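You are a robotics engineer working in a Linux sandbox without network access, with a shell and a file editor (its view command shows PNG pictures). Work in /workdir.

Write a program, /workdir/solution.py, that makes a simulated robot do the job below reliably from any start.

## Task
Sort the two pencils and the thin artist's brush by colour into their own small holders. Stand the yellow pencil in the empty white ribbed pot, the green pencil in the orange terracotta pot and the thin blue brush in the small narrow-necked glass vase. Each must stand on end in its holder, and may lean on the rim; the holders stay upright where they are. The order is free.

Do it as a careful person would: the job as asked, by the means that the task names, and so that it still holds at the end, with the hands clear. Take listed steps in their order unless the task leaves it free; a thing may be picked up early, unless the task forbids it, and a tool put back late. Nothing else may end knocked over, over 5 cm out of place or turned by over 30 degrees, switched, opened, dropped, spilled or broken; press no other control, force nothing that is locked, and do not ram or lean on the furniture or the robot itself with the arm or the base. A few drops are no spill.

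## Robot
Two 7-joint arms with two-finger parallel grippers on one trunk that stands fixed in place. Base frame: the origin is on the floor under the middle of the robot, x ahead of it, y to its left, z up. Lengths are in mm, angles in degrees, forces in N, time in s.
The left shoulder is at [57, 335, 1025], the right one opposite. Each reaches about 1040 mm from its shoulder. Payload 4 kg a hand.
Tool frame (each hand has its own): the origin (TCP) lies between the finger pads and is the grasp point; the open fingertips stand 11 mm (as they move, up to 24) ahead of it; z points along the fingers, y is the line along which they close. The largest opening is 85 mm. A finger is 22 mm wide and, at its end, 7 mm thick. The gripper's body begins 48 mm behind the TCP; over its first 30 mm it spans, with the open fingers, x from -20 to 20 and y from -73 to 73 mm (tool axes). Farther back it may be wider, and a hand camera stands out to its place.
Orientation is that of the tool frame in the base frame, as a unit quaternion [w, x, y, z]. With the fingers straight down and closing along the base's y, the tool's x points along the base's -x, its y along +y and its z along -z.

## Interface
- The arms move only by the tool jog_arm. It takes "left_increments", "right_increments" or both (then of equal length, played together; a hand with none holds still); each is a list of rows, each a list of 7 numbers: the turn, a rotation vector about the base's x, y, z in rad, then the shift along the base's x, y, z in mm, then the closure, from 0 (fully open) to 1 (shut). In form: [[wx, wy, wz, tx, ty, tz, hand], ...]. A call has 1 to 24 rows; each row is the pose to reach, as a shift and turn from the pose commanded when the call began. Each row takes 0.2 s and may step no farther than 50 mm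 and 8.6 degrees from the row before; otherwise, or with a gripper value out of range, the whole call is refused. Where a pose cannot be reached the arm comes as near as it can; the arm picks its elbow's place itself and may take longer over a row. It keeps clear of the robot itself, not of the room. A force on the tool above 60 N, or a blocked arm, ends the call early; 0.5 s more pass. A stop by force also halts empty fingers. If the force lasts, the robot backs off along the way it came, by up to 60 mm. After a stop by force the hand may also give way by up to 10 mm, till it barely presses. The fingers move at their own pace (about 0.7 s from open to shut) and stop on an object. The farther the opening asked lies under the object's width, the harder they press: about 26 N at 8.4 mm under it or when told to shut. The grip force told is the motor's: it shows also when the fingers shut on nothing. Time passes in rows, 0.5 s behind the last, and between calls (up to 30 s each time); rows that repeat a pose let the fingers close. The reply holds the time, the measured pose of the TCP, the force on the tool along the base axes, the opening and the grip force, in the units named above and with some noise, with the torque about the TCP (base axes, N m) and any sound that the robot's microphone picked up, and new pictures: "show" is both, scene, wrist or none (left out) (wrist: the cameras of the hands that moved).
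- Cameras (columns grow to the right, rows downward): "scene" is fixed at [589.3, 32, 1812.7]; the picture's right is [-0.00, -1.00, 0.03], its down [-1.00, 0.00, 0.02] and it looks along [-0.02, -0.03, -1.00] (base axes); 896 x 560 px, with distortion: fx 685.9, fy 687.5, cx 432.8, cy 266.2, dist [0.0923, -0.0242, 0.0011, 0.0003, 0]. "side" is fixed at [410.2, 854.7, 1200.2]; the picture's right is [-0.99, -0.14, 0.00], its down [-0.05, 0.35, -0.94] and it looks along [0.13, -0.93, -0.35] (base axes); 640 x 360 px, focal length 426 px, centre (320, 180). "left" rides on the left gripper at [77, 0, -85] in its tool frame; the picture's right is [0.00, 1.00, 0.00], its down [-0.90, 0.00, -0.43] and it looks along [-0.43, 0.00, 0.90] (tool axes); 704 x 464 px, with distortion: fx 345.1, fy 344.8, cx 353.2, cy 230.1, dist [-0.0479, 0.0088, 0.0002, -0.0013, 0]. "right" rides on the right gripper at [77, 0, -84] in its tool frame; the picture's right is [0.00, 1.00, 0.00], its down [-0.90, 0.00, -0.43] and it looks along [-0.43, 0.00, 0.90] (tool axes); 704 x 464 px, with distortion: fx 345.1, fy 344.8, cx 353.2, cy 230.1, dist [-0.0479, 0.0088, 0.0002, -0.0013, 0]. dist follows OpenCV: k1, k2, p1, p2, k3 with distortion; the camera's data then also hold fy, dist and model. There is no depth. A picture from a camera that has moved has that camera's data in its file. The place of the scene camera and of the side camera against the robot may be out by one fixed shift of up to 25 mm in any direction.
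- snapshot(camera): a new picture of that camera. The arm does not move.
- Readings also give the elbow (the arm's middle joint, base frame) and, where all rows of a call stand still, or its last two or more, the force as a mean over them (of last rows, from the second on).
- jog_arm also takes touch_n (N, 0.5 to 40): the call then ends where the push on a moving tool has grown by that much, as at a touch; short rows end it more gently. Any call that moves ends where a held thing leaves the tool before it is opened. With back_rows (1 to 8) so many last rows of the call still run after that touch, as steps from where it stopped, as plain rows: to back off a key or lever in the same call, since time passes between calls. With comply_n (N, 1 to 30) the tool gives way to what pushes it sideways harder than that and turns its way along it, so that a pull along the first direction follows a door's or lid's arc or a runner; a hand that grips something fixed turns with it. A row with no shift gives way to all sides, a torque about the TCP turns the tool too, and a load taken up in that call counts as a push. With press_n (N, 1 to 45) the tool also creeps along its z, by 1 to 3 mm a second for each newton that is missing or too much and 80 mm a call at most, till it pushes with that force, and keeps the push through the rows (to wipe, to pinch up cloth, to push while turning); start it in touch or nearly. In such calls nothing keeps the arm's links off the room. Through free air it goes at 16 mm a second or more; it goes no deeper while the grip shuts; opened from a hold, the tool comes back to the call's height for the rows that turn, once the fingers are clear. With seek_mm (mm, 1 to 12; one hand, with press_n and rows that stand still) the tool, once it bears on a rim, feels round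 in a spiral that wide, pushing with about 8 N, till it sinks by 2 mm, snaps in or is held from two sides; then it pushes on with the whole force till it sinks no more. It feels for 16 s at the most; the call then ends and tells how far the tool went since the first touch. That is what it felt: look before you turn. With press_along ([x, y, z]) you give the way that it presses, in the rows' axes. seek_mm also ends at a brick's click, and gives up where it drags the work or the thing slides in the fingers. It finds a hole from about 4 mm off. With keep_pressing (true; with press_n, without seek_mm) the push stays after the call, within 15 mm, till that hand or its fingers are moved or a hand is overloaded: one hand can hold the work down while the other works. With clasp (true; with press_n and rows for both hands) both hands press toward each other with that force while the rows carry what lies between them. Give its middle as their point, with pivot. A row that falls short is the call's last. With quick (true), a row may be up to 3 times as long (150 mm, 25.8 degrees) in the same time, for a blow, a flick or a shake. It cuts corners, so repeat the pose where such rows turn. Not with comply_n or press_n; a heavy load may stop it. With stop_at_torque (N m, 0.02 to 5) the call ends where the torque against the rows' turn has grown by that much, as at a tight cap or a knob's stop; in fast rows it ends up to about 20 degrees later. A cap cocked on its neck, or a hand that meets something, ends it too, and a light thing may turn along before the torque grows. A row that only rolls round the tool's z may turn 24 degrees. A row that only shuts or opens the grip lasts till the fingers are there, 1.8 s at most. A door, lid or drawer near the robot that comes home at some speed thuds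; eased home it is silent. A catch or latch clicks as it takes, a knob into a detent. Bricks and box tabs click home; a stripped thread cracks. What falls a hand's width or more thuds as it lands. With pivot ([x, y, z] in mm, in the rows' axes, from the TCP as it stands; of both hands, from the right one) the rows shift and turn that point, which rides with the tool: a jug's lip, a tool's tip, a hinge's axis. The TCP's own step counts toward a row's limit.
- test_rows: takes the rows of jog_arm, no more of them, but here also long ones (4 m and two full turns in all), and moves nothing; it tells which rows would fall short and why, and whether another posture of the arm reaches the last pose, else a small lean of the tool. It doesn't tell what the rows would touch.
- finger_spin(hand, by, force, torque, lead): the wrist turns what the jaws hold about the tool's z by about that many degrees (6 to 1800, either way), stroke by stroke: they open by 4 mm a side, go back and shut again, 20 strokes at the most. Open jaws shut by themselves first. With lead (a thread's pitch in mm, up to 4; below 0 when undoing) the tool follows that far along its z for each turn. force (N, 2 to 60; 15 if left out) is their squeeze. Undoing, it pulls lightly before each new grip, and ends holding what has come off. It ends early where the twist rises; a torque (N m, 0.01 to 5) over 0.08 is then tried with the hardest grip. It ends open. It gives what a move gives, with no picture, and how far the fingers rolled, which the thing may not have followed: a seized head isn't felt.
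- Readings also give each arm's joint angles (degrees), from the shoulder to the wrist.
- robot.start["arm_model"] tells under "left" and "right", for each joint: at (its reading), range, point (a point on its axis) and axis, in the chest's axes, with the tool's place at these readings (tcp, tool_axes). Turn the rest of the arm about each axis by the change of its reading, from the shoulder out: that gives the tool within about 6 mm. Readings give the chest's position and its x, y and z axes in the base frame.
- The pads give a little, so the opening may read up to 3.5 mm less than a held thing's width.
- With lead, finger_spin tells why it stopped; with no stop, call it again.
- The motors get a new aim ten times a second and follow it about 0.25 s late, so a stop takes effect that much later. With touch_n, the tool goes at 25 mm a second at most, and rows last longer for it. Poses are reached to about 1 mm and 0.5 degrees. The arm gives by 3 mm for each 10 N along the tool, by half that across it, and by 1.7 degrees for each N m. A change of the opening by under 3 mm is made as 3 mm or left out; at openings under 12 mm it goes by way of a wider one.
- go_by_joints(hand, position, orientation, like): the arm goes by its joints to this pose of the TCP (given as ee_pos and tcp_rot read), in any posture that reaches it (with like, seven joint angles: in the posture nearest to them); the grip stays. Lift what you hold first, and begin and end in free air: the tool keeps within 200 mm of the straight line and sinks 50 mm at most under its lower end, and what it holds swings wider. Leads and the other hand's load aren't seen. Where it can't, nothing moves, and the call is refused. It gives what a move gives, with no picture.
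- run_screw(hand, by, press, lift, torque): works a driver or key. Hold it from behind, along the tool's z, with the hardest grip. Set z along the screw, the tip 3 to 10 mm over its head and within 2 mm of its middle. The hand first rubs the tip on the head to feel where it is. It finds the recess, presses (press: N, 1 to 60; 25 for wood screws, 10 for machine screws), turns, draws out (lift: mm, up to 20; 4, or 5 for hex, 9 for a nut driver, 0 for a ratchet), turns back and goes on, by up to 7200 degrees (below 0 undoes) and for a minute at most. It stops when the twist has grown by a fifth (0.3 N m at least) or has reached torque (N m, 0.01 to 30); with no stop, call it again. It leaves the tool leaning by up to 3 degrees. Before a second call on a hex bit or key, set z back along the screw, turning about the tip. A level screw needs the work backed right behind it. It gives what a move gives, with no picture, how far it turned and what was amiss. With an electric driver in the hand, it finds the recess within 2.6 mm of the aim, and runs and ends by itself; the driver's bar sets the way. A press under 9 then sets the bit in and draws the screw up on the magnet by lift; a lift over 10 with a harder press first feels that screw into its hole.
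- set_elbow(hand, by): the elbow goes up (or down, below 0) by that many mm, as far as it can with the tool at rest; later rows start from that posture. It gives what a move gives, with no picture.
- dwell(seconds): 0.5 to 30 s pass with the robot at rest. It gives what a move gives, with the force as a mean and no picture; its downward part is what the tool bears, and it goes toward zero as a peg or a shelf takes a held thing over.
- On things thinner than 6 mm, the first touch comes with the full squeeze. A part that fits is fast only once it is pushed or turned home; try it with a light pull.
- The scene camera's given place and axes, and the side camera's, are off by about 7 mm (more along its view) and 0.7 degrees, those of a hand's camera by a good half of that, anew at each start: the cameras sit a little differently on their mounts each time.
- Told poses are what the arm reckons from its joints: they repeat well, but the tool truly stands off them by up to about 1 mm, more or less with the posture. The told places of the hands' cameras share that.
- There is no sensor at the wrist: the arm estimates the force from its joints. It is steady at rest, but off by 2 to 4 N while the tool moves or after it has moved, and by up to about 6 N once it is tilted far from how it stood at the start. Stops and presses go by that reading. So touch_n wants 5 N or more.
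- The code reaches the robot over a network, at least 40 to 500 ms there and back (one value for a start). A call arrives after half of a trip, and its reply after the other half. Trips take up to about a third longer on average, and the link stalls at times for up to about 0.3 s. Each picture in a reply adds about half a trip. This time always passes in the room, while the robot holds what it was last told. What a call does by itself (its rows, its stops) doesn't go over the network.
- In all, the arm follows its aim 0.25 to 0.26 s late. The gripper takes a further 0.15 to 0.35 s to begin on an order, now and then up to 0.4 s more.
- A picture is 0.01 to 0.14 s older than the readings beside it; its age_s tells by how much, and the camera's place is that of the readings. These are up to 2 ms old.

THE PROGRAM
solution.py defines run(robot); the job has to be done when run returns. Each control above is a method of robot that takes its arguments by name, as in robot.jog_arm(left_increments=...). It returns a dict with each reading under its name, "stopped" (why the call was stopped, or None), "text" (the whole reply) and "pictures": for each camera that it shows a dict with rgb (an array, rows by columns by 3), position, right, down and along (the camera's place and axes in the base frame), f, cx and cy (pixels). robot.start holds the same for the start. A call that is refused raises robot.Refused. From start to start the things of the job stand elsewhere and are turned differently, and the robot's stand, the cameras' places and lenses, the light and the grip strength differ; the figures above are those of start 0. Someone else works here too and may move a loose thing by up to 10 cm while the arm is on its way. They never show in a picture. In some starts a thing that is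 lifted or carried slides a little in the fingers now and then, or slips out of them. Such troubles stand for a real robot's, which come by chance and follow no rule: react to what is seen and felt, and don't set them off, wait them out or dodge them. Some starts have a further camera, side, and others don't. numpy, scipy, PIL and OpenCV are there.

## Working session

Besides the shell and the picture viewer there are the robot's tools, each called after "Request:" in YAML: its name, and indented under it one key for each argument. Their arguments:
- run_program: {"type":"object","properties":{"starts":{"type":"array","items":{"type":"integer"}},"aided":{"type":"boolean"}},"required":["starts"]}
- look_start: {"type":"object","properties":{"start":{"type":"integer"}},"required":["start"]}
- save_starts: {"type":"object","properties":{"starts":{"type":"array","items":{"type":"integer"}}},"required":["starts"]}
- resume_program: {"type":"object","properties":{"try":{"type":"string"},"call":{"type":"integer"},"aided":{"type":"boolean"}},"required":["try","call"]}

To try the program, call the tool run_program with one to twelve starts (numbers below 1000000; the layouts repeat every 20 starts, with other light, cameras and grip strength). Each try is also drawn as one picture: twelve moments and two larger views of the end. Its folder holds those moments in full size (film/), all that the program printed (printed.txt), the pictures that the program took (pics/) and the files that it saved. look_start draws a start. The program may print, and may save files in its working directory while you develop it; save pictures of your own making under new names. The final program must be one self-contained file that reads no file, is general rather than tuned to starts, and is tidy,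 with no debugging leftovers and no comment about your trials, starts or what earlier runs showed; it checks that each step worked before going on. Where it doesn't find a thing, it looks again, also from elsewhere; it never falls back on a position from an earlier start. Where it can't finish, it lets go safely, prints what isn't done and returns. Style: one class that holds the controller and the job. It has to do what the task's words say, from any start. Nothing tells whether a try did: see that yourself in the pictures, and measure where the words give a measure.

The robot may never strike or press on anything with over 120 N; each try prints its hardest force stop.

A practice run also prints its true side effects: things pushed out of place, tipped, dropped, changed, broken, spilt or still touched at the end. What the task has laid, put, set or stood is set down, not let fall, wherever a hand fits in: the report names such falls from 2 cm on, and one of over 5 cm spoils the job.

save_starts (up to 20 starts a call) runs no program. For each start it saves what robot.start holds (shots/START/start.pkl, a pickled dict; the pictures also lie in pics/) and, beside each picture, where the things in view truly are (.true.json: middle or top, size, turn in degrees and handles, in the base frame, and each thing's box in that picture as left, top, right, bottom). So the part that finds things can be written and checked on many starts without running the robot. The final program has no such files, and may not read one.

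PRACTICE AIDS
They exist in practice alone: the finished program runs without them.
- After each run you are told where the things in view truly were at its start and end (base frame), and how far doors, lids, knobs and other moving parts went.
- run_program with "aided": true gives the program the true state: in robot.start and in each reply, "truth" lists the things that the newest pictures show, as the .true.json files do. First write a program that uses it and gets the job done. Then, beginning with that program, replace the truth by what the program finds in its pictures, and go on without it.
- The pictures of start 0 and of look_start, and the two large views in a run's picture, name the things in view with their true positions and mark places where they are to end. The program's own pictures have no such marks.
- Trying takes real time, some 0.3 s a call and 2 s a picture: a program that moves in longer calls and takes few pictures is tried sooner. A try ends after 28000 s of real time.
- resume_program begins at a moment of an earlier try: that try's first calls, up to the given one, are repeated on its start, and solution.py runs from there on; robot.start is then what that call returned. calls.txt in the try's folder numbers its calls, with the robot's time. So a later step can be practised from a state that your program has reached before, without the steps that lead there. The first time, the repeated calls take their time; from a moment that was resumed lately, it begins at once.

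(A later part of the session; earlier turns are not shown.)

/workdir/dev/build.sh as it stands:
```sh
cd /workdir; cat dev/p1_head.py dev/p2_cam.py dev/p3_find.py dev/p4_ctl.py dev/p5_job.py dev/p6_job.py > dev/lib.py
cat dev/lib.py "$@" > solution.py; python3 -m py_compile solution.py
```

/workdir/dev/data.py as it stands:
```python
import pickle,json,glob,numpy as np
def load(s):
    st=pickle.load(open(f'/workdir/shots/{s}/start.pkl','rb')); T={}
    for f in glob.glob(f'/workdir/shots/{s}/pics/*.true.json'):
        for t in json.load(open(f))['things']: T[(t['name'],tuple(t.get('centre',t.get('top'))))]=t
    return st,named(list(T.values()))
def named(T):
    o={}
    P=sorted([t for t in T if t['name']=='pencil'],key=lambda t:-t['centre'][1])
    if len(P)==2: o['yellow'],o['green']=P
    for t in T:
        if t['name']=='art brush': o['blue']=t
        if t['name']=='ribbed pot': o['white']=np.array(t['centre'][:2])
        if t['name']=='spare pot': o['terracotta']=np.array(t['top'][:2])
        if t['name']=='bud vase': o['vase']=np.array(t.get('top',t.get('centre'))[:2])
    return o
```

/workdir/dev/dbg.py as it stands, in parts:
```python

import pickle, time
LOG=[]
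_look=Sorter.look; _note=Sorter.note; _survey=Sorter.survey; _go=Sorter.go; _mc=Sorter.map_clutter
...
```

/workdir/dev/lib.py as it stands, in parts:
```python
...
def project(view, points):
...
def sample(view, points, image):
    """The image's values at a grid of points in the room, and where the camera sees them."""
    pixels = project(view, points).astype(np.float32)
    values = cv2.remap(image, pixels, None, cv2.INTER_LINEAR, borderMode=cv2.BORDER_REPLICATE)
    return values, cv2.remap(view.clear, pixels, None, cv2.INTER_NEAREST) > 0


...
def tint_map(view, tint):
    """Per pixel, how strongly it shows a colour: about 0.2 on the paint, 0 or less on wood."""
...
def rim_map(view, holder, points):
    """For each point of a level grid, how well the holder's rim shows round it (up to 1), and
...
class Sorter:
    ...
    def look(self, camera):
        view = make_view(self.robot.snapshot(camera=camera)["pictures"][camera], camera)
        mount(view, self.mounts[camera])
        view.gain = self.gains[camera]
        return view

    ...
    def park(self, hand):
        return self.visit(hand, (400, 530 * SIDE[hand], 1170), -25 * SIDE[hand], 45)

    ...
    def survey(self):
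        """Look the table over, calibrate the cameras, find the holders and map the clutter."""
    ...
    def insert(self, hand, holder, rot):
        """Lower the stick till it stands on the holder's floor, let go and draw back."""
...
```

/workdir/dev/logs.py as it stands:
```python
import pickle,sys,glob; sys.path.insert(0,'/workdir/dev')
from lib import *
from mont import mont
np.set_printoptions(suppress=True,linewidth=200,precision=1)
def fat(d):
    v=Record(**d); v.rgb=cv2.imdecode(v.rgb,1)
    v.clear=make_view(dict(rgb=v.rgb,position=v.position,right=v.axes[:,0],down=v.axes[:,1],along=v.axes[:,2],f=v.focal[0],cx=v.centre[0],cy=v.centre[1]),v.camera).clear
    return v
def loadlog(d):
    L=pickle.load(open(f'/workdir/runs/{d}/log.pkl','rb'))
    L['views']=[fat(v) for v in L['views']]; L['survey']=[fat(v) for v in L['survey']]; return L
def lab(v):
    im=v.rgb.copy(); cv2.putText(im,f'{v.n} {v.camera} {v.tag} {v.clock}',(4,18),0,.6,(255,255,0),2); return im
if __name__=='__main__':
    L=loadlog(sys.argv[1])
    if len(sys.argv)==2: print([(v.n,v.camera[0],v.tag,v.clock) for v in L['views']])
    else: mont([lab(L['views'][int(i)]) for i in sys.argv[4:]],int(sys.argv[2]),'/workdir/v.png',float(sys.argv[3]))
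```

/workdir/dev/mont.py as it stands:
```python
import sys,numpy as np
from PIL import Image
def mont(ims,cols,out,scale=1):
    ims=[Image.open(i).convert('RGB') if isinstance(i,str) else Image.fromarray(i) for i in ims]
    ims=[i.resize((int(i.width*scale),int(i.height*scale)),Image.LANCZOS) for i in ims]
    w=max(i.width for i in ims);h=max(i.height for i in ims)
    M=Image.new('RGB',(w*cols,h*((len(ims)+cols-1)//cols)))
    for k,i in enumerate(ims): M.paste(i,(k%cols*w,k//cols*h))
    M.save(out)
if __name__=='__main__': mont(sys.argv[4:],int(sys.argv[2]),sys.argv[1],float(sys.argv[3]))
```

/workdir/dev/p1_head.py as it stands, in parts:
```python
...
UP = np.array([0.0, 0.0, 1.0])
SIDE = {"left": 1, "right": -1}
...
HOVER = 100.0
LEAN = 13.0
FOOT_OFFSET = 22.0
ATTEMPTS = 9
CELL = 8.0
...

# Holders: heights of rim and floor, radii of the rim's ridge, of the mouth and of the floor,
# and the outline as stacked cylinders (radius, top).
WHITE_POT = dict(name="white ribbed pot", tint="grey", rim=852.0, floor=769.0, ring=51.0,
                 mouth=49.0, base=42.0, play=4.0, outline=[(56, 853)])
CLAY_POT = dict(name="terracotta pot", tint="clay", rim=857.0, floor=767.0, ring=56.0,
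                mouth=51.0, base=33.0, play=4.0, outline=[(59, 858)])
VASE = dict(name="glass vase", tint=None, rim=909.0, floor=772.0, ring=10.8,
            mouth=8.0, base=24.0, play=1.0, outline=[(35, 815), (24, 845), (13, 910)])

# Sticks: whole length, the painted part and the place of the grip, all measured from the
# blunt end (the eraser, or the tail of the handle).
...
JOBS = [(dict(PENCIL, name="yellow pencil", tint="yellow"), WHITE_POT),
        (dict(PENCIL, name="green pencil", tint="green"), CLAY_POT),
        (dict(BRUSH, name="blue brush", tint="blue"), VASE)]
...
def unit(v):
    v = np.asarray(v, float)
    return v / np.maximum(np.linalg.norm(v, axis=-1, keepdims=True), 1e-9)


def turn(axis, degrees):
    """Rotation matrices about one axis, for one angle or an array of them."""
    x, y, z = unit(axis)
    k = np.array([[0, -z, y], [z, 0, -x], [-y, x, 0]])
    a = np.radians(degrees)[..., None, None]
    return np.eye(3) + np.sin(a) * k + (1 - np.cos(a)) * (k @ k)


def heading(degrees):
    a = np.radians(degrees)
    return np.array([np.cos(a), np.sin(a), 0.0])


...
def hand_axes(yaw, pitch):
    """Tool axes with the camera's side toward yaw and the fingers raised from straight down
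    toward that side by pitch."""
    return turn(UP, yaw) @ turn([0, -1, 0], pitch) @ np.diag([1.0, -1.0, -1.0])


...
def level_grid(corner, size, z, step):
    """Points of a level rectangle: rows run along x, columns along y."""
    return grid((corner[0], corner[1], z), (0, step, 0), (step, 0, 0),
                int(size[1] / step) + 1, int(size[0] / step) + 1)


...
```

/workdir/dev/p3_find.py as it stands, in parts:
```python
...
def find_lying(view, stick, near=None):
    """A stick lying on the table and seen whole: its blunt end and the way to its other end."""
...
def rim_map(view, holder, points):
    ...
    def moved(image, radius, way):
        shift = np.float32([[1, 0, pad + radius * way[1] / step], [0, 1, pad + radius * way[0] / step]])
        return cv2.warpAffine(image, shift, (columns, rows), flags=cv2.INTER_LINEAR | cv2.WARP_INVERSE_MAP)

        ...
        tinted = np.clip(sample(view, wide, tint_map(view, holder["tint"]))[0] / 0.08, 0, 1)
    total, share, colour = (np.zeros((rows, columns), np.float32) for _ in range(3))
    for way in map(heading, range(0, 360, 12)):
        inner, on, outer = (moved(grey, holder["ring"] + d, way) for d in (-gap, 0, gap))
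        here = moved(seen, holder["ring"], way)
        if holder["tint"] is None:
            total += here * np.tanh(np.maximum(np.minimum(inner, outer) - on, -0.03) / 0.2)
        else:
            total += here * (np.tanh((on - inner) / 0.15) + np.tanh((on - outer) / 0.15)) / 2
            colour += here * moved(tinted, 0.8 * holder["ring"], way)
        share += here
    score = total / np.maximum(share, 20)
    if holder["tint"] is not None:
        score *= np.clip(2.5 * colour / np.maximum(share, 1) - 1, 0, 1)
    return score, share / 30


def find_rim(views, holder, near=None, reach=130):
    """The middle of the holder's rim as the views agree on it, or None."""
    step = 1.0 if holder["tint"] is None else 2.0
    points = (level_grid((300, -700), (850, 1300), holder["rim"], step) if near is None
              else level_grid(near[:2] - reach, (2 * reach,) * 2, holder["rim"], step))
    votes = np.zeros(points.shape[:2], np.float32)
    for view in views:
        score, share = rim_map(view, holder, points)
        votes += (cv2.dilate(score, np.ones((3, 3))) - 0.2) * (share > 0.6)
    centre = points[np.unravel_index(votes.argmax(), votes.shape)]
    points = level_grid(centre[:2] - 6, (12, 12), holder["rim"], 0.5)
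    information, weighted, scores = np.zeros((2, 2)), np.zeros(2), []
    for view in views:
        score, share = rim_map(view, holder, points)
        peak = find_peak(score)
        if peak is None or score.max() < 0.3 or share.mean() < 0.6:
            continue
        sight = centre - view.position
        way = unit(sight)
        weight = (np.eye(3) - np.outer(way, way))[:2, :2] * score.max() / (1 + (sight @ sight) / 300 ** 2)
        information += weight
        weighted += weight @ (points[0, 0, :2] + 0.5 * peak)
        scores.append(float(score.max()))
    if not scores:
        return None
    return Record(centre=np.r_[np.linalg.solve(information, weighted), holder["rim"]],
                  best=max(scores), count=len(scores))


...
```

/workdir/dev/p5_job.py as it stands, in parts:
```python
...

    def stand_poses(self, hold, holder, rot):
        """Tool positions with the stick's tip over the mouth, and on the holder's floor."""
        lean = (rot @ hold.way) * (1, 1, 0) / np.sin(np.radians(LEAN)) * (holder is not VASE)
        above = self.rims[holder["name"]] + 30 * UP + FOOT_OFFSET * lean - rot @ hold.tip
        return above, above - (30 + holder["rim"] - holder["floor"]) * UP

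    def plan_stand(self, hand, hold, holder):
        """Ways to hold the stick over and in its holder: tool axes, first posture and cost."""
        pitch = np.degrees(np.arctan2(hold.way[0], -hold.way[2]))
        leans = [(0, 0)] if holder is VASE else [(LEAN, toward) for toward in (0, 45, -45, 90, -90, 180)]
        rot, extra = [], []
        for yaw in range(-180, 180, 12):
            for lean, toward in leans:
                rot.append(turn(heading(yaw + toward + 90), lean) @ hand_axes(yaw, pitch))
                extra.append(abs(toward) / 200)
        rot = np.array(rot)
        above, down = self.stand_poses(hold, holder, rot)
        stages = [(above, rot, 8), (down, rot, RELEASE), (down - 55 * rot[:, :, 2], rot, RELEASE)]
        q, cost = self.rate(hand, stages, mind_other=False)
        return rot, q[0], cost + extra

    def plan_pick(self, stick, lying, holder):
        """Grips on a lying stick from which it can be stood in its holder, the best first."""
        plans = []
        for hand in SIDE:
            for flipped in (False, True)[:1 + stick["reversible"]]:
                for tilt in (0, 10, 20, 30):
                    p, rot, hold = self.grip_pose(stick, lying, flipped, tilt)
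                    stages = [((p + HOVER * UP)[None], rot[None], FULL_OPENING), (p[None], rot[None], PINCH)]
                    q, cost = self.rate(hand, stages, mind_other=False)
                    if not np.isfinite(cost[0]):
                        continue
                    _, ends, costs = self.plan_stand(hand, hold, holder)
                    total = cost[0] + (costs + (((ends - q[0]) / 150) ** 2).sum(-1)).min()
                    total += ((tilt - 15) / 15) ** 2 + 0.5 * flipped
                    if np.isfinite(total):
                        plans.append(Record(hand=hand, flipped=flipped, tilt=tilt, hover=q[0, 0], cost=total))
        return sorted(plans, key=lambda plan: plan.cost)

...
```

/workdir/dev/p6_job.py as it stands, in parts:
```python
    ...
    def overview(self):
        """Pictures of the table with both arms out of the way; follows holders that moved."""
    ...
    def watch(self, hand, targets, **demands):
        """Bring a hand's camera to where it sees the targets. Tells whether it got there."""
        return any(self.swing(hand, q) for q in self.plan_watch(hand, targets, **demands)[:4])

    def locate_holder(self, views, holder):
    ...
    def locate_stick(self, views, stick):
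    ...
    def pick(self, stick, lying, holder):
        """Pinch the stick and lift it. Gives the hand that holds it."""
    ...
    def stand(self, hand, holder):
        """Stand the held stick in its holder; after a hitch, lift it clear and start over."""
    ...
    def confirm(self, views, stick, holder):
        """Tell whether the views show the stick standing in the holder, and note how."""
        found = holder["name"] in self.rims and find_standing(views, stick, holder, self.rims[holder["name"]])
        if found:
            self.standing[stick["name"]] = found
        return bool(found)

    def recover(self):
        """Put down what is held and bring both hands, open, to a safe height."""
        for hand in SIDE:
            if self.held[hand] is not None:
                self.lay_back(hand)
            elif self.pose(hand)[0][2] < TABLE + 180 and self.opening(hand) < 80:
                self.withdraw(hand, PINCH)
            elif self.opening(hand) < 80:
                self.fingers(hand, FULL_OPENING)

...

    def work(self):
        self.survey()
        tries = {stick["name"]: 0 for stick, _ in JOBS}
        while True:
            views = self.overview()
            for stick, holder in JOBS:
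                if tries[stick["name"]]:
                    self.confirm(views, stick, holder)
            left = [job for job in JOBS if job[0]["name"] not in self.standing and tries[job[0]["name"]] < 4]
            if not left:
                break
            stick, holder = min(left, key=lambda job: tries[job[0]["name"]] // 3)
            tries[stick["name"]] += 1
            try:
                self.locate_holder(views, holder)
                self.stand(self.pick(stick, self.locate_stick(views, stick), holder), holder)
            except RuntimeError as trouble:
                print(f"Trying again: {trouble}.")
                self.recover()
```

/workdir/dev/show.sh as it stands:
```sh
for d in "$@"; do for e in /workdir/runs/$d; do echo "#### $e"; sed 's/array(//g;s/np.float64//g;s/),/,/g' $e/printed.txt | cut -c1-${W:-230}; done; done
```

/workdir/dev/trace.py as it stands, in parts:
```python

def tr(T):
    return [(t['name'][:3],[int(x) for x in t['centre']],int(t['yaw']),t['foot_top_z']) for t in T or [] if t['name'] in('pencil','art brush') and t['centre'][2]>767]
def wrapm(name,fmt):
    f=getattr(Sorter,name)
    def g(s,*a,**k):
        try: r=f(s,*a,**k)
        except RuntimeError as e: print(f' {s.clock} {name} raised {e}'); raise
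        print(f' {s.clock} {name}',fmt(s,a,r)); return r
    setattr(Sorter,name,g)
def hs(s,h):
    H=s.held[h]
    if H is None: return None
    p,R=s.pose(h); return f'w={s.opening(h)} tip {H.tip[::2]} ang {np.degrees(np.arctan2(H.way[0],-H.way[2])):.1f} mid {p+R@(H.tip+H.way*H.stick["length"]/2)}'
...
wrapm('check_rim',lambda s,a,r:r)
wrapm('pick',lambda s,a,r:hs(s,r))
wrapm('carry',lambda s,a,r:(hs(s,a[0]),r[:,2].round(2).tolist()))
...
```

View /workdir/runs/011_start2/film.png

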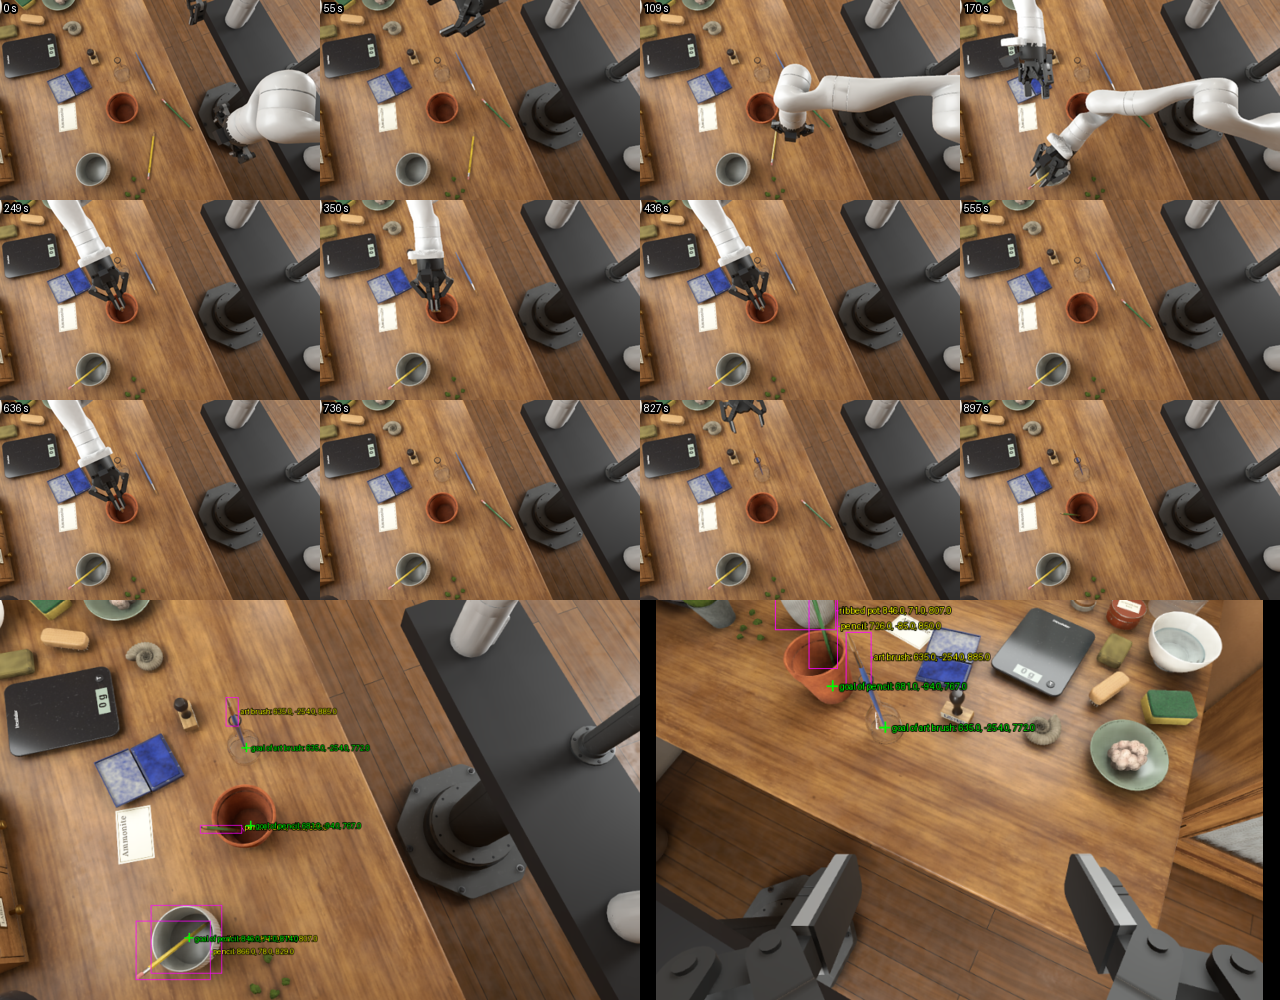

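```bash
cd /workdir; python3 - <<'E'
import sys; sys.path.insert(0,'dev')
from logs import *
L=loadlog('011_start2'); V=L['views']
ims=[]
for i in (32,34,43,52,24,125):
    v=V[i]; h=CLAY_POT if 30<i<100 else (WHITE_POT if i<30 else VASE); c=v.rims[h['name']]
    pts=level_grid(c[:2]-6,(12,12),h['rim'],0.5); sc,sh=rim_map(v,h,pts); print(i,v.tag,sc.max(),sh.mean())
    ims.append(lab(v))
mont(ims,3,'/workdir/v.png',0.75)
E
```

```text
32 aim 0.32632676 1.0
34 insert 0.27055237 1.0
43 insert 0.2706441 1.0
52 aim 0.27719614 1.0
24 aim 0.7236995 1.0
125 aim 0.6310367 1.0
```

View /workdir/v.png

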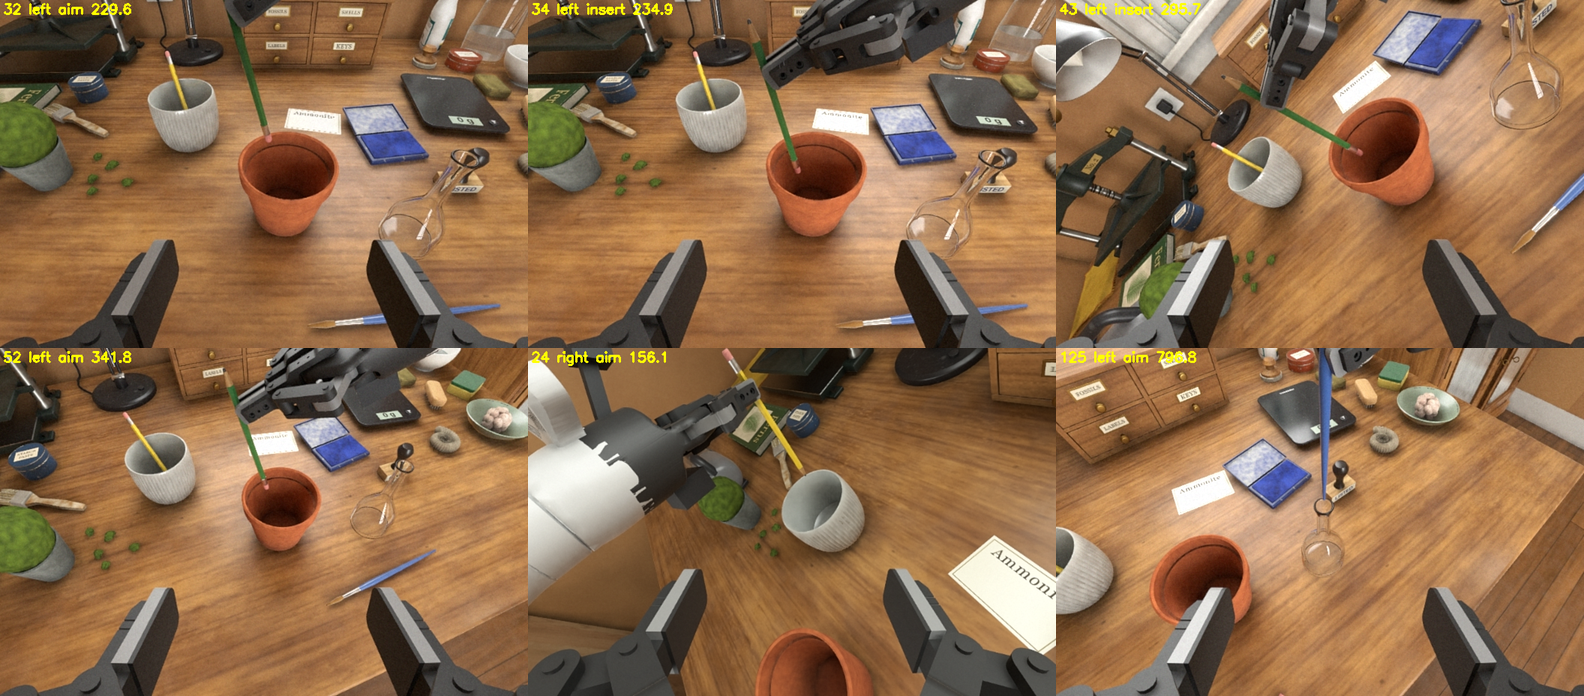

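```bash
cd /workdir; W=130 sh dev/show.sh 011_start2 | grep -A12 "'blue', '\[" | head -14; cat > dev/rimeval.py <<'E'
import sys,glob,os; sys.path.insert(0,'/workdir/dev')
from logs import *
import data
def allviews(pats):
    for d in sorted(sum([glob.glob(f'/workdir/runs/{p}') for p in pats],[])):
        if not os.path.exists(d+'/log.pkl'): continue
        d=os.path.basename(d); L=loadlog(d); s=int(d.split('start')[1]); T=data.load(s%20)[1]
        yield d,L,T
def truth_rims(v,T):
    R={'white':T.get('white'),'terracotta':T.get('terracotta'),'vase':T.get('vase')}
    for t in getattr(v,'truth',None) or []:
        k={'ribbed pot':'white','spare pot':'terracotta','bud vase':'vase'}.get(t['name'])
        if k: R[k]=np.array(t.get('top',t.get('centre'))[:2])
    return R
H={'white':WHITE_POT,'terracotta':CLAY_POT,'vase':VASE}
if __name__=='__main__':
    res={}
    for d,L,T in allviews(sys.argv[2:]):
        seen=set()
        for v in L['views']:
            key=(v.camera,tuple((v.position//30).astype(int)),v.tag)
            if key in seen or v.tag not in('aim','insert','overview'): continue
            seen.add(key)
            R=truth_rims(v,T)
            for k in sys.argv[1].split(','):
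                if R[k] is None: continue
                h=H[k]; c=np.r_[R[k],h['rim']]
                if v.tag!='overview' and np.linalg.norm(project(v,c)-v.centre)>90: continue
                st=1.0 if k=='vase' else 2.0
                pts=level_grid(c[:2]-120,(240,240),h['rim'],st); sc,sh=rim_map(v,h,pts); dist=np.linalg.norm(pts-c,axis=-1)
                if sh[dist<2].mean()<.6: continue
                near=np.where(dist<7,sc,-1); e=pts[np.unravel_index(near.argmax(),near.shape)]-c
                res.setdefault((k,'over' if v.tag=='overview' else 'aim',v.camera=='scene'),[]).append((near.max(),sc[dist>15].max(),np.linalg.norm(e),d,v.n))
    for k,r in sorted(res.items()):
        a=np.array([x[:3] for x in r]); w=sorted(r,key=lambda x:x[0]-x[1])[:3]
        print(k,len(r),'true min/10%/med',np.percentile(a[:,0],[0,10,50]).round(2).tolist(),'false med/max',np.percentile(a[:,1],[50,100]).round(2).tolist(),'err max',a[:,2].max().round(1),[(round(float(x[0]),2),round(float(x[1]),2),x[3],x[4]) for x in w])
E
python3 dev/rimeval.py white,terracotta,vase '005*' '007*' '011*'
```

```text
 735.1 locate_stick ('blue', '[ 537.8 -223.3  764.6] 94.1')
 735.1 plan_pick [('r', 0, 20, 3.3, ('r', 0, 10, 3.3, ('l', 0, 20, 3.5, ('r', 0, 30, 3.7)]
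 748.2 lower (0.2, [-1.8, -2.3, 3.8])
 754.1 pick w=8.3 tip [-144.4   75.7] ang 70.0 mid [ 538.9 -229.9  864.3]
 760.3 carry ('w=8.3 tip [-144.4   75.7] ang 70.0 mid [ 636.1 -253.8 1051.4]', [0.1, 0.93, -0.34])
 768.1 check_rim [ 635.9 -253.9  909. ]
 768.1 measure_hold (True, 'w=8.3 tip [-139.   77.] ang 69.0 mid [ 636.2 -253.  1055.9]', [('pen', [866, 78, 829], -154, [764.0, 8
 769.7 check_rim [ 635.9 -254.   909. ]
 769.7 measure_hold (True, 'w=8.3 tip [-138.4   76.9] ang 68.8 mid [ 635.8 -253.8 1037. ]', [('pen', [866, 78, 829], -154, [764.0,
 771.1 check_rim [ 636.  -253.9  909. ]
 771.1 measure_hold (True, 'w=8.3 tip [-138.8   77.2] ang 68.7 mid [ 635.9 -254.6 1037. ]', [('pen', [866, 78, 829], -154, [764.0,
 772.5 check_rim [ 636.1 -253.9  909. ]
 772.5 measure_hold (True, 'w=8.3 tip [-139.    77.2] ang 68.8 mid [ 635.4 -252.9 1037.2]', [('pen', [866, 78, 829], -154, [764.0,
('terracotta', 'aim', False) 10 true min/10%/med [0.22, 0.22, 0.28] false med/max [0.18, 0.23] err max 2.0 [(0.23, 0.23, '011_start2', 34), (0.22, 0.16, '011_start2', 39), (0.3, 0.23, '011_start2', 32)]
('terracotta', 'over', False) 3 true min/10%/med [0.56, 0.57, 0.61] false med/max [0.14, 0.17] err max 2.8 [(0.56, 0.14, '007_start18', 14), (0.61, 0.17, '011_start2', 13), (0.64, 0.11, '011_start2', 14)]
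('terracotta', 'over', True) 4 true min/10%/med [0.66, 0.68, 0.75] false med/max [0.13, 0.17] err max 2.8 [(0.66, 0.17, '011_start2', 15), (0.74, 0.15, '007_start18', 15), (0.77, 0.12, '007_start0', 15)]
('vase', 'aim', False) 5 true min/10%/med [0.57, 0.58, 0.61] false med/max [0.27, 0.31] err max 1.4 [(0.62, 0.28, '011_start2', 129), (0.61, 0.27, '011_start2', 123), (0.57, 0.19, '011_start0', 51)]
('vase', 'over', False) 4 true min/10%/med [0.58, 0.58, 0.58] false med/max [0.23, 0.31] err max 2.2 [(0.58, 0.31, '011_start0', 14), (0.58, 0.28, '007_start0', 14), (0.58, 0.19, '011_start2', 14)]
('vase', 'over', True) 4 true min/10%/med [0.8, 0.8, 0.81] false med/max [0.2, 0.34] err max 1.4 [(0.8, 0.2, '007_start18', 15), (0.81, 0.2, '011_start0', 15), (0.81, 0.2, '007_start0', 15)]
('white', 'aim', False) 8 true min/10%/med [0.67, 0.67, 0.69] false med/max [0.14, 0.18] err max 2.8 [(0.67, 0.17, '011_start0', 19), (0.67, 0.14, '011_start0', 21), (0.71, 0.18, '007_start18', 40)]
('white', 'over', False) 2 true min/10%/med [0.88, 0.88, 0.89] false med/max [0.2, 0.2] err max 2.0 [(0.88, 0.2, '007_start0', 13), (0.9, 0.19, '011_start0', 13)]
('white', 'over', True) 4 true min/10%/med [0.85, 0.87, 0.93] false med/max [0.09, 0.23] err max 2.8 [(0.93, 0.23, '007_start18', 15), (0.85, 0.09, '011_start2', 15), (0.94, 0.08, '011_start0', 15)]
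```

```bash
cd /workdir; python3 - <<'E'
import sys; sys.path.insert(0,'dev')
from logs import *
L=loadlog('011_start2'); V=L['views']
np.set_printoptions(precision=2,linewidth=220)
ims=[]
for i in (34,52,15,14):
    v=V[i]; h=CLAY_POT; c=np.r_[681,-94.5,857]
    pts=level_grid(c[:2]-80,(160,160),857,0.5)
    rgb=sample(v,pts,v.rgb)[0].copy(); t=sample(v,pts,tint_map(v,'clay'))[0]
    t=np.dstack([np.uint8(np.clip(t/0.16,0,1)*255)]*3)
    for im in (rgb,t):
        for r in (51.5,56,60.5):
            for a in range(0,360,12): im[int(160+2*r*np.cos(np.radians(a))),int(160+2*r*np.sin(np.radians(a)))]=(0,255,255)
    ims.append(np.vstack([rgb,t]))
cv2.imwrite('v.png',np.hstack(ims)[...,::-1])
E
```

```text
(no output)
```

View /workdir/v.png

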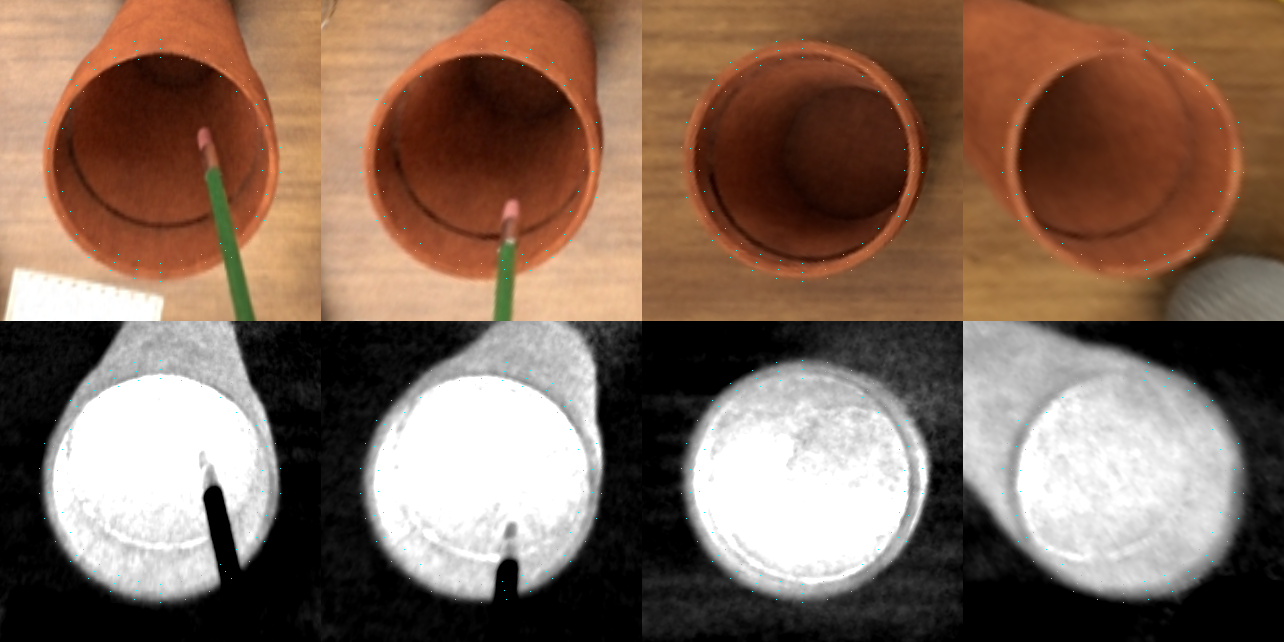

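```bash
cd /workdir; cat > dev/ed.py <<'E'
def sub(f,a,b,n=1):
    f='/workdir/dev/'+f
    s=open(f).read(); assert a in s,(f,a); open(f,'w').write(s.replace(a,b,n))
def between(f,a,b,new):
    f='/workdir/dev/'+f
    s=open(f).read(); i=s.index(a); j=s.index(b,i+1) if b else len(s); open(f,'w').write(s[:i]+new+s[j:])
E
python3 - <<'E'
import sys; sys.path.insert(0,'/workdir/dev')
from ed import *
sub('p3_find.py',"""            total += here * (np.tanh((on - inner) / 0.15) + np.tanh((on - outer) / 0.15)) / 2
""","""            colour_step = moved(tinted, holder["ring"], way) - moved(tinted, holder["ring"] + gap, way)
            outside = np.maximum(np.tanh((on - outer) / 0.15), 1.5 * colour_step - 0.5)
            total += here * (np.tanh((on - inner) / 0.15) + outside) / 2
""")
E
sh dev/build.sh dev/dbg.py dev/trace.py; python3 dev/rimeval.py white,terracotta '005*' '007*' '011*'
```

```text
('terracotta', 'aim', False) 10 true min/10%/med [0.66, 0.66, 0.68] false med/max [0.27, 0.32] err max 2.0 [(0.66, 0.32, '011_start2', 34), (0.66, 0.31, '011_start2', 32), (0.68, 0.31, '011_start0', 42)]
('terracotta', 'over', False) 3 true min/10%/med [0.67, 0.68, 0.72] false med/max [0.18, 0.27] err max 2.8 [(0.75, 0.27, '011_start2', 13), (0.67, 0.16, '007_start18', 14), (0.72, 0.18, '011_start2', 14)]
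('terracotta', 'over', True) 4 true min/10%/med [0.83, 0.83, 0.86] false med/max [0.2, 0.22] err max 2.8 [(0.83, 0.21, '011_start2', 15), (0.85, 0.22, '007_start18', 15), (0.87, 0.19, '007_start0', 15)]
('white', 'aim', False) 8 true min/10%/med [0.67, 0.67, 0.7] false med/max [0.15, 0.31] err max 2.8 [(0.71, 0.31, '007_start18', 40), (0.78, 0.3, '007_start18', 37), (0.67, 0.17, '011_start0', 19)]
('white', 'over', False) 2 true min/10%/med [0.88, 0.88, 0.89] false med/max [0.2, 0.21] err max 2.0 [(0.88, 0.21, '007_start0', 13), (0.91, 0.2, '011_start0', 13)]
('white', 'over', True) 4 true min/10%/med [0.87, 0.89, 0.93] false med/max [0.13, 0.28] err max 2.8 [(0.93, 0.28, '007_start18', 15), (0.87, 0.14, '011_start2', 15), (0.94, 0.11, '011_start0', 15)]
```

```bash
cd /workdir; python3 - <<'E'
import sys; sys.path.insert(0,'/workdir/dev')
from ed import *
sub('p1_head.py',"LEAN = 13.0\nFOOT_OFFSET = 22.0\n","")
between('p1_head.py',"# Holders:","# Sticks:",'''# Holders: heights of rim and floor; radii of the rim's ridge, of the mouth and of the floor;
# the outline as stacked cylinders (radius, top); how well a stick must be lined up (play); and
# the lean and the foot's offset from the middle with which it comes to rest against the rim.
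WHITE_POT = dict(name="white ribbed pot", tint="grey", rim=852.0, floor=765.5, ring=51.0, mouth=49.0,
                 base=42.0, outline=[(56, 853)], play=4.0, lean=9.5, offset=28.0)
CLAY_POT = dict(name="terracotta pot", tint="clay", rim=857.0, floor=766.0, ring=56.0, mouth=51.0,
                base=33.0, outline=[(59, 858)], play=4.0, lean=12.5, offset=21.0)
VASE = dict(name="glass vase", tint=None, rim=909.0, floor=772.0, ring=10.8, mouth=8.0,
            base=24.0, outline=[(35, 815), (24, 845), (13, 910)], play=1.3, lean=0.0, offset=0.0)

''')
between('p5_job.py',"    def stand_poses","    def plan_stand",'''    def stand_poses(self, hold, holder, rot):
        """Tool positions with the stick's tip over the mouth, and on the holder's floor."""
        aside = holder["offset"] * unit((rot @ hold.way) * (1, 1, 0))
        above = self.rims[holder["name"]] + 30 * UP + aside - rot @ hold.tip
        return above, above - (30 + holder["rim"] - holder["floor"]) * UP

''')
sub('p5_job.py','''        leans = [(0, 0)] if holder is VASE else [(LEAN, toward) for toward in (0, 45, -45, 90, -90, 180)]
''','')
sub('p5_job.py','''            for lean, toward in leans:
                rot.append(turn(heading(yaw + toward + 90), lean) @ hand_axes(yaw, pitch))''','''            for toward in (0, 45, -45, 90, -90, 180) if holder["lean"] else (0,):
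                rot.append(turn(heading(yaw + toward + 90), holder["lean"]) @ hand_axes(yaw, pitch))''')
sub('p5_job.py',"total += ((tilt - 15) / 15) ** 2 + 0.5 * flipped","total += ((tilt - 17) / 12) ** 2 + 4 * flipped")
sub('p3_find.py',"score.max() < 0.3 or","score.max() < 0.4 or")
sub('p6_job.py','''    def recover(self):''','''    def inspect(self, views, stick, holder):
        """Tell whether the stick stands in its holder, looking closer if that is in doubt."""
        if self.confirm(views, stick, holder):
            return True
        if stick["name"] in self.standing and not any(find_lying(view, stick) for view in views):
            views, rim = list(views), self.rims[holder["name"]]
            for hand in SIDE:
                if self.watch(hand, np.array([rim, rim + 70 * UP]), heights=(55, 70)):
                    views.append(self.look(hand))
                self.park(hand)
            if self.confirm(views, stick, holder):
                return True
        self.standing.pop(stick["name"], None)
        return False

    def recover(self):''')
between('p6_job.py',"    def work(self):",None,'''    def work(self):
        self.survey()
        tries = {stick["name"]: 0 for stick, _ in JOBS}
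        while True:
            views = self.overview()
            undone = [job for job in JOBS if not self.inspect(views, *job)]
            left = [job for job in undone if tries[job[0]["name"]] < ATTEMPTS]
            if not left:
                break
            stick, holder = min(left, key=lambda job: tries[job[0]["name"]] // 3)
            tries[stick["name"]] += 1
            try:
                self.locate_holder(views, holder)
                self.stand(self.pick(stick, self.locate_stick(views, stick), holder), holder)
            except RuntimeError as trouble:
                print(f"Trying again: {trouble}.")
                self.recover()
        for stick, holder in undone:
            print(f"Not done: the {stick['name']} does not stand in the {holder['name']}.")
''')
sub('p1_head.py',"ATTEMPTS = 9","ATTEMPTS = 6")
# quieter console: details go to a file
sub('dbg.py',"import pickle, time\n","import pickle, time, builtins\nDET=open('detail.txt','w')\ndef print(*a):\n    builtins.print(*a,file=DET,flush=True)\n    if str(a[0]).startswith(('Not done',)): builtins.print(*a)\n")
s=open('dev/show.sh').read().replace('printed.txt','detail.txt'); open('dev/show.sh','w').write(s)
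sub('trace.py',"def tr(T):\n    return [(t['name'][:3],[int(x) for x in t['centre']],int(t['yaw']),t['foot_top_z']) for t in T or [] if t['name'] in('pencil','art brush') and t['centre'][2]>767]","def tr(T):\n    return [[int(x) for x in t['centre']] for t in T or [] if t['name'] in('pencil','art brush') and t['centre'][2]>900]")
sub('trace.py',"wrapm('pick',lambda s,a,r:hs(s,r))","wrapm('pick',lambda s,a,r:(r,s.readings[r+'_grip_force'],hs(s,r)))")
E
cat > dev/brief.sh <<'E'
for d in "$@"; do for e in /workdir/runs/$d; do echo "## $(basename $e) $(grep -c 'pick (' $e/detail.txt) picks, F $(grep -m1 'pick (' $e/detail.txt | cut -d, -f2); leans $(grep confirm $e/detail.txt | tail -3 | sed 's/.*), //;s/))//' | tr '\n' ' ')"; grep -h "raised\|REFUSED\|differs\|Not done\|STOP" $e/detail.txt | grep -v "left the tool" | cut -c1-150; done; done
E
sh dev/build.sh dev/dbg.py dev/trace.py
```

```text
(no output)
```

Request:
run_program:
  starts: [1,3,4,5,6,7]
  aided: true

```text
start 1: the program ran to its end; ended at 348 s after 147 calls; force stops 0; side effects: none; picture: runs/012_start1/film.png
truly, at the start (base frame, mm): pencil middle [580.0, 167.0, 764.0], turned 161.0 degrees; ribbed pot middle [795.0, 122.0, 807.0], turned -18.0 degrees; pencil middle [459.0, 49.0, 764.0], turned 55.0 degrees; spare pot top [707.0, -51.0, 767.0], turned -100.0 degrees; art brush middle [510.0, -186.0, 765.0], turned -56.0 degrees; bud vase top [656.0, -224.0, 772.0], turned 85.0 degrees; small moss ball middle [695.0, 335.0, 850.0], turned -90.0 degrees; bud vase middle [656.0, -224.0, 835.0], turned 85.0 degrees; moss crumb middle [664.0, 253.0, 763.0], turned -22.0 degrees; moss crumb middle [682.0, 203.0, 764.0], turned -59.0 degrees; moss crumb middle [690.0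, 265.0, 764.0], turned 2.0 degrees; grey pot middle [695.0, 335.0, 791.0], turned -90.0 degrees; rubber stamp middle [675.0, -320.0, 799.0], turned -90.0 degrees; moss crumb middle [720.0, 244.0, 764.0], turned -75.0 degrees
truly, at the end (base frame, mm): pencil middle [833.0, 147.0, 850.0], turned 28.0 degrees; ribbed pot middle [795.0, 122.0, 807.0], turned -18.0 degrees; pencil middle [728.0, -40.0, 831.0], turned 31.0 degrees; spare pot top [707.0, -51.0, 767.0], turned -100.0 degrees; art brush middle [655.0, -223.0, 884.0], turned 68.0 degrees; bud vase top [656.0, -224.0, 772.0], turned 85.0 degrees; hand vacuum power button middle [716.0, 533.0, 912.0], slid to -0.0 (shut 0.0, open 2.0)
truly, parts that move: hand vacuum power button slides from 0 (shut) to 2 (open) mm: -0 at the start, -0 to -0 on the way, -0 at the end; ink pad lid turns from 0 (shut) to 172 (open) degrees: 172 at the start, 172 to 172 on the way, 172 at the end; specimen scale tare button slides from 0 (shut) to 2 (open) mm: -0 at the start, -0 to -0 on the way, -0 at the end; fossils drawer slides from 0 (shut) to 150 (open) mm: 0 at the start, 0 to 0 on the way, 0 at the end

start 3: the program ran to its end; ended at 383 s after 191 calls; force stops 0; side effects: none; picture: runs/012_start3/film.png
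truly, at the start (base frame, mm): pencil middle [557.0, 294.0, 764.0], turned 110.0 degrees; ribbed pot middle [822.0, 175.0, 807.0], turned -12.0 degrees; pencil middle [543.0, 60.0, 764.0], turned -132.0 degrees; spare pot top [786.0, 18.0, 767.0], turned -80.0 degrees; art brush middle [656.0, 32.0, 765.0], turned 75.0 degrees; bud vase top [623.0, -344.0, 772.0], turned 117.0 degrees; small moss ball middle [745.0, 385.0, 850.0], turned -90.0 degrees; moss crumb middle [714.0, 303.0, 763.0], turned -22.0 degrees; moss crumb middle [732.0, 253.0, 764.0], turned -59.0 degrees; grey pot middle [745.0, 385.0, 791.0], turned -90.0 degrees; moss crumb middle [740.0, 315.0, 764.0], turned 2.0 degrees; moss crumb middle [770.0, 294.0, 764.0], turned -75.0 degrees
truly, at the end (base frame, mm): pencil middle [867.0, 167.0, 851.0], turned -5.0 degrees; ribbed pot middle [822.0, 175.0, 807.0], turned -12.0 degrees; pencil middle [828.0, -1.0, 849.0], turned -27.0 degrees; spare pot top [786.0, 18.0, 767.0], turned -80.0 degrees; art brush middle [622.0, -343.0, 885.0], turned 21.0 degrees; bud vase top [623.0, -344.0, 772.0], turned 117.0 degrees; hand vacuum power button middle [766.0, 583.0, 912.0], slid to -0.0 (shut 0.0, open 2.0)
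truly, parts that move: hand vacuum power button slides from 0 (shut) to 2 (open) mm: -0 at the start, -0 to -0 on the way, -0 at the end; left table drawer slides from 0 (shut) to 290 (open) mm: 0 at the start, 0 to 0 on the way, 0 at the end; ink pad lid turns from 0 (shut) to 172 (open) degrees: 172 at the start, 172 to 172 on the way, 172 at the end; right table drawer slides from 0 (shut) to 290 (open) mm: 0 at the start, 0 to 0 on the way, 0 at the end; specimen scale tare button slides from 0 (shut) to 2 (open) mm: -0 at the start, -0 to -0 on the way, -0 at the end
Not done: the green pencil does not stand in the terracotta pot.

start 4: the program ran to its end; ended at 308 s after 130 calls; force stops 0; side effects: none; picture: runs/012_start4/film.png
truly, at the start (base frame, mm): pencil middle [441.0, 178.0, 764.0], turned 44.0 degrees; ribbed pot middle [730.0, 48.0, 807.0], turned 88.0 degrees; pencil middle [490.0, 19.0, 764.0], turned 153.0 degrees; spare pot top [730.0, -100.0, 767.0], turned -90.0 degrees; art brush middle [492.0, -176.0, 765.0], turned 126.0 degrees; bud vase top [455.0, -372.0, 772.0], turned 47.0 degrees; bud vase middle [455.0, -372.0, 835.0], turned 47.0 degrees; small moss ball middle [695.0, 285.0, 850.0], turned -90.0 degrees; moss crumb middle [664.0, 203.0, 763.0], turned -22.0 degrees; moss crumb middle [682.0, 153.0, 764.0], turned -59.0 degrees; moss crumb middle [690.0, 215.0, 764.0], turned 2.0 degrees; grey pot middle [695.0, 285.0, 791.0], turned -90.0 degrees; moss crumb middle [720.0, 194.0, 764.0], turned -75.0 degrees
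truly, at the end (base frame, mm): pencil middle [770.0, 28.0, 851.0], turned -16.0 degrees; ribbed pot middle [730.0, 48.0, 807.0], turned 88.0 degrees; pencil middle [739.0, -78.0, 832.0], turned 74.0 degrees; spare pot top [730.0, -100.0, 767.0], turned -90.0 degrees; art brush middle [454.0, -373.0, 885.0], turned 114.0 degrees; bud vase top [455.0, -372.0, 772.0], turned 47.0 degrees; bud vase middle [455.0, -372.0, 835.0], turned 47.0 degrees; hand vacuum power button middle [716.0, 483.0, 912.0], slid to -0.0 (shut 0.0, open 2.0)
truly, parts that move: hand vacuum power button slides from 0 (shut) to 2 (open) mm: -0 at the start, -0 to -0 on the way, -0 at the end; ink pad lid turns from 0 (shut) to 172 (open) degrees: 172 at the start, 172 to 172 on the way, 172 at the end; specimen scale tare button slides from 0 (shut) to 2 (open) mm: -0 at the start, -0 to -0 on the way, -0 at the end

start 5: the program ran to its end; ended at 508 s after 236 calls; force stops 0; side effects: none; picture: runs/012_start5/film.png
truly, at the start (base frame, mm): pencil middle [550.0, 318.0, 764.0], turned 123.0 degrees; ribbed pot middle [797.0, 159.0, 807.0], turned -29.0 degrees; pencil middle [431.0, 125.0, 764.0], turned -79.0 degrees; spare pot top [734.0, -13.0, 767.0], turned -9.0 degrees; art brush middle [378.0, -20.0, 765.0], turned 92.0 degrees; bud vase top [579.0, -124.0, 772.0], turned 117.0 degrees; bud vase middle [579.0, -124.0, 835.0], turned 117.0 degrees; small moss ball middle [695.0, 385.0, 850.0], turned -90.0 degrees; moss crumb middle [664.0, 303.0, 763.0], turned -22.0 degrees
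truly, at the end (base frame, mm): pencil middle [840.0, 148.0, 851.0], turned -9.0 degrees; ribbed pot middle [797.0, 159.0, 807.0], turned -29.0 degrees; pencil middle [775.0, -35.0, 850.0], turned -27.0 degrees; spare pot top [734.0, -13.0, 767.0], turned -9.0 degrees; art brush middle [580.0, -125.0, 885.0], turned 42.0 degrees; bud vase top [579.0, -124.0, 772.0], turned 117.0 degrees; hand vacuum power button middle [716.0, 583.0, 912.0], slid to -0.0 (shut 0.0, open 2.0)
truly, parts that move: hand vacuum power button slides from 0 (shut) to 2 (open) mm: -0 at the start, -0 to -0 on the way, -0 at the end; specimen scale tare button slides from 0 (shut) to 2 (open) mm: -0 at the start, -0 to -0 on the way, -0 at the end; left table drawer slides from 0 (shut) to 290 (open) mm: 0 at the start, 0 to 0 on the way, 0 at the end; ink pad lid turns from 0 (shut) to 172 (open) degrees: 172 at the start, 172 to 172 on the way, 172 at the end; fossils drawer slides from 0 (shut) to 150 (open) mm: 0 at the start, 0 to 0 on the way, 0 at the end; right table drawer slides from 0 (shut) to 290 (open) mm: 0 at the start, 0 to 0 on the way, 0 at the end

start 6: the program ran to its end; ended at 384 s after 179 calls; force stops 0; side effects: none; picture: runs/012_start6/film.png
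truly, at the start (base frame, mm): pencil middle [565.0, 241.0, 764.0], turned 178.0 degrees; ribbed pot middle [747.0, 105.0, 807.0], turned 59.0 degrees; pencil middle [418.0, 99.0, 764.0], turned -114.0 degrees; spare pot top [730.0, -50.0, 767.0], turned -90.0 degrees; art brush middle [475.0, -79.0, 765.0], turned 15.0 degrees; bud vase top [521.0, -345.0, 772.0], turned -68.0 degrees; bud vase middle [521.0, -345.0, 835.0], turned -68.0 degrees; rubber stamp middle [675.0, -320.0, 799.0], turned -90.0 degrees; terracotta pot middle [730.0, -50.0, 809.0], turned -90.0 degrees
truly, at the end (base frame, mm): pencil middle [759.0, 148.0, 851.0], turned 72.0 degrees; ribbed pot middle [747.0, 105.0, 807.0], turned 59.0 degrees; pencil middle [739.0, -72.0, 832.0], turned -70.0 degrees; spare pot top [730.0, -50.0, 767.0], turned -90.0 degrees; art brush middle [521.0, -345.0, 885.0], turned -75.0 degrees; bud vase top [521.0, -345.0, 772.0], turned -68.0 degrees; hand vacuum power button middle [716.0, 533.0, 912.0], slid to -0.0 (shut 0.0, open 2.0); bud vase middle [521.0, -345.0, 835.0], turned -68.0 degrees
truly, parts that move: hand vacuum power button slides from 0 (shut) to 2 (open) mm: -0 at the start, -0 to -0 on the way, -0 at the end; ink pad lid turns from 0 (shut) to 172 (open) degrees: 172 at the start, 172 to 172 on the way, 172 at the end; right table drawer slides from 0 (shut) to 290 (open) mm: 0 at the start, 0 to 0 on the way, 0 at the end; specimen scale tare button slides from 0 (shut) to 2 (open) mm: -0 at the start, -0 to -0 on the way, -0 at the end; left table drawer slides from 0 (shut) to 290 (open) mm: 0 at the start, 0 to 0 on the way, 0 at the end; Ferns book cover turns from 0 (shut) to 178 (open) degrees: -0 at the start, -0 to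 -0 on the way, -0 at the end

start 7: the program ran to its end; ended at 312 s after 132 calls; force stops 0; side effects: none; picture: runs/012_start7/film.png
truly, at the start (base frame, mm): pencil middle [563.0, 165.0, 764.0], turned -43.0 degrees; ribbed pot middle [810.0, 130.0, 807.0], turned -90.0 degrees; pencil middle [495.0, 54.0, 764.0], turned -6.0 degrees; spare pot top [709.0, -70.0, 767.0], turned 110.0 degrees; art brush middle [493.0, -70.0, 765.0], turned -35.0 degrees; bud vase top [409.0, -259.0, 772.0], turned -2.0 degrees; bud vase middle [409.0, -259.0, 835.0], turned -2.0 degrees; small moss ball middle [695.0, 335.0, 850.0], turned -90.0 degrees; moss crumb middle [682.0, 203.0, 764.0], turned -59.0 degrees; moss crumb middle [664.0, 253.0, 763.0], turned -22.0 degrees; rubber stamp middle [675.0, -320.0, 799.0], turned -90.0 degrees; moss crumb middle [690.0, 265.0, 764.0], turned 2.0 degrees; terracotta pot middle [709.0, -70.0, 809.0], turned 110.0 degrees
truly, at the end (base frame, mm): pencil middle [855.0, 120.0, 851.0], turned -10.0 degrees; ribbed pot middle [810.0, 130.0, 807.0], turned -90.0 degrees; pencil middle [727.0, -56.0, 832.0], turned 36.0 degrees; spare pot top [709.0, -70.0, 767.0], turned 110.0 degrees; art brush middle [409.0, -259.0, 885.0], turned -81.0 degrees; bud vase top [409.0, -259.0, 772.0], turned -2.0 degrees; hand vacuum power button middle [716.0, 533.0, 912.0], slid to -0.0 (shut 0.0, open 2.0)
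truly, parts that move: hand vacuum power button slides from 0 (shut) to 2 (open) mm: -0 at the start, -0 to -0 on the way, -0 at the end; left table drawer slides from 0 (shut) to 290 (open) mm: 0 at the start, 0 to 0 on the way, 0 at the end; fossils drawer slides from 0 (shut) to 150 (open) mm: 0 at the start, 0 to 0 on the way, 0 at the end; ink pad lid turns from 0 (shut) to 172 (open) degrees: 172 at the start, 172 to 172 on the way, 172 at the end; Ferns book cover turns from 0 (shut) to 178 (open) degrees: -0 at the start, -0 to -0 on the way, -0 at the end; specimen scale tare button slides from 0 (shut) to 2 (open) mm: -0 at the start, -0 to -0 on the way, -0 at the end; right table drawer slides from 0 (shut) to 290 (open) mm: 0 at the start, 0 to 0 on the way, 0 at the end
```

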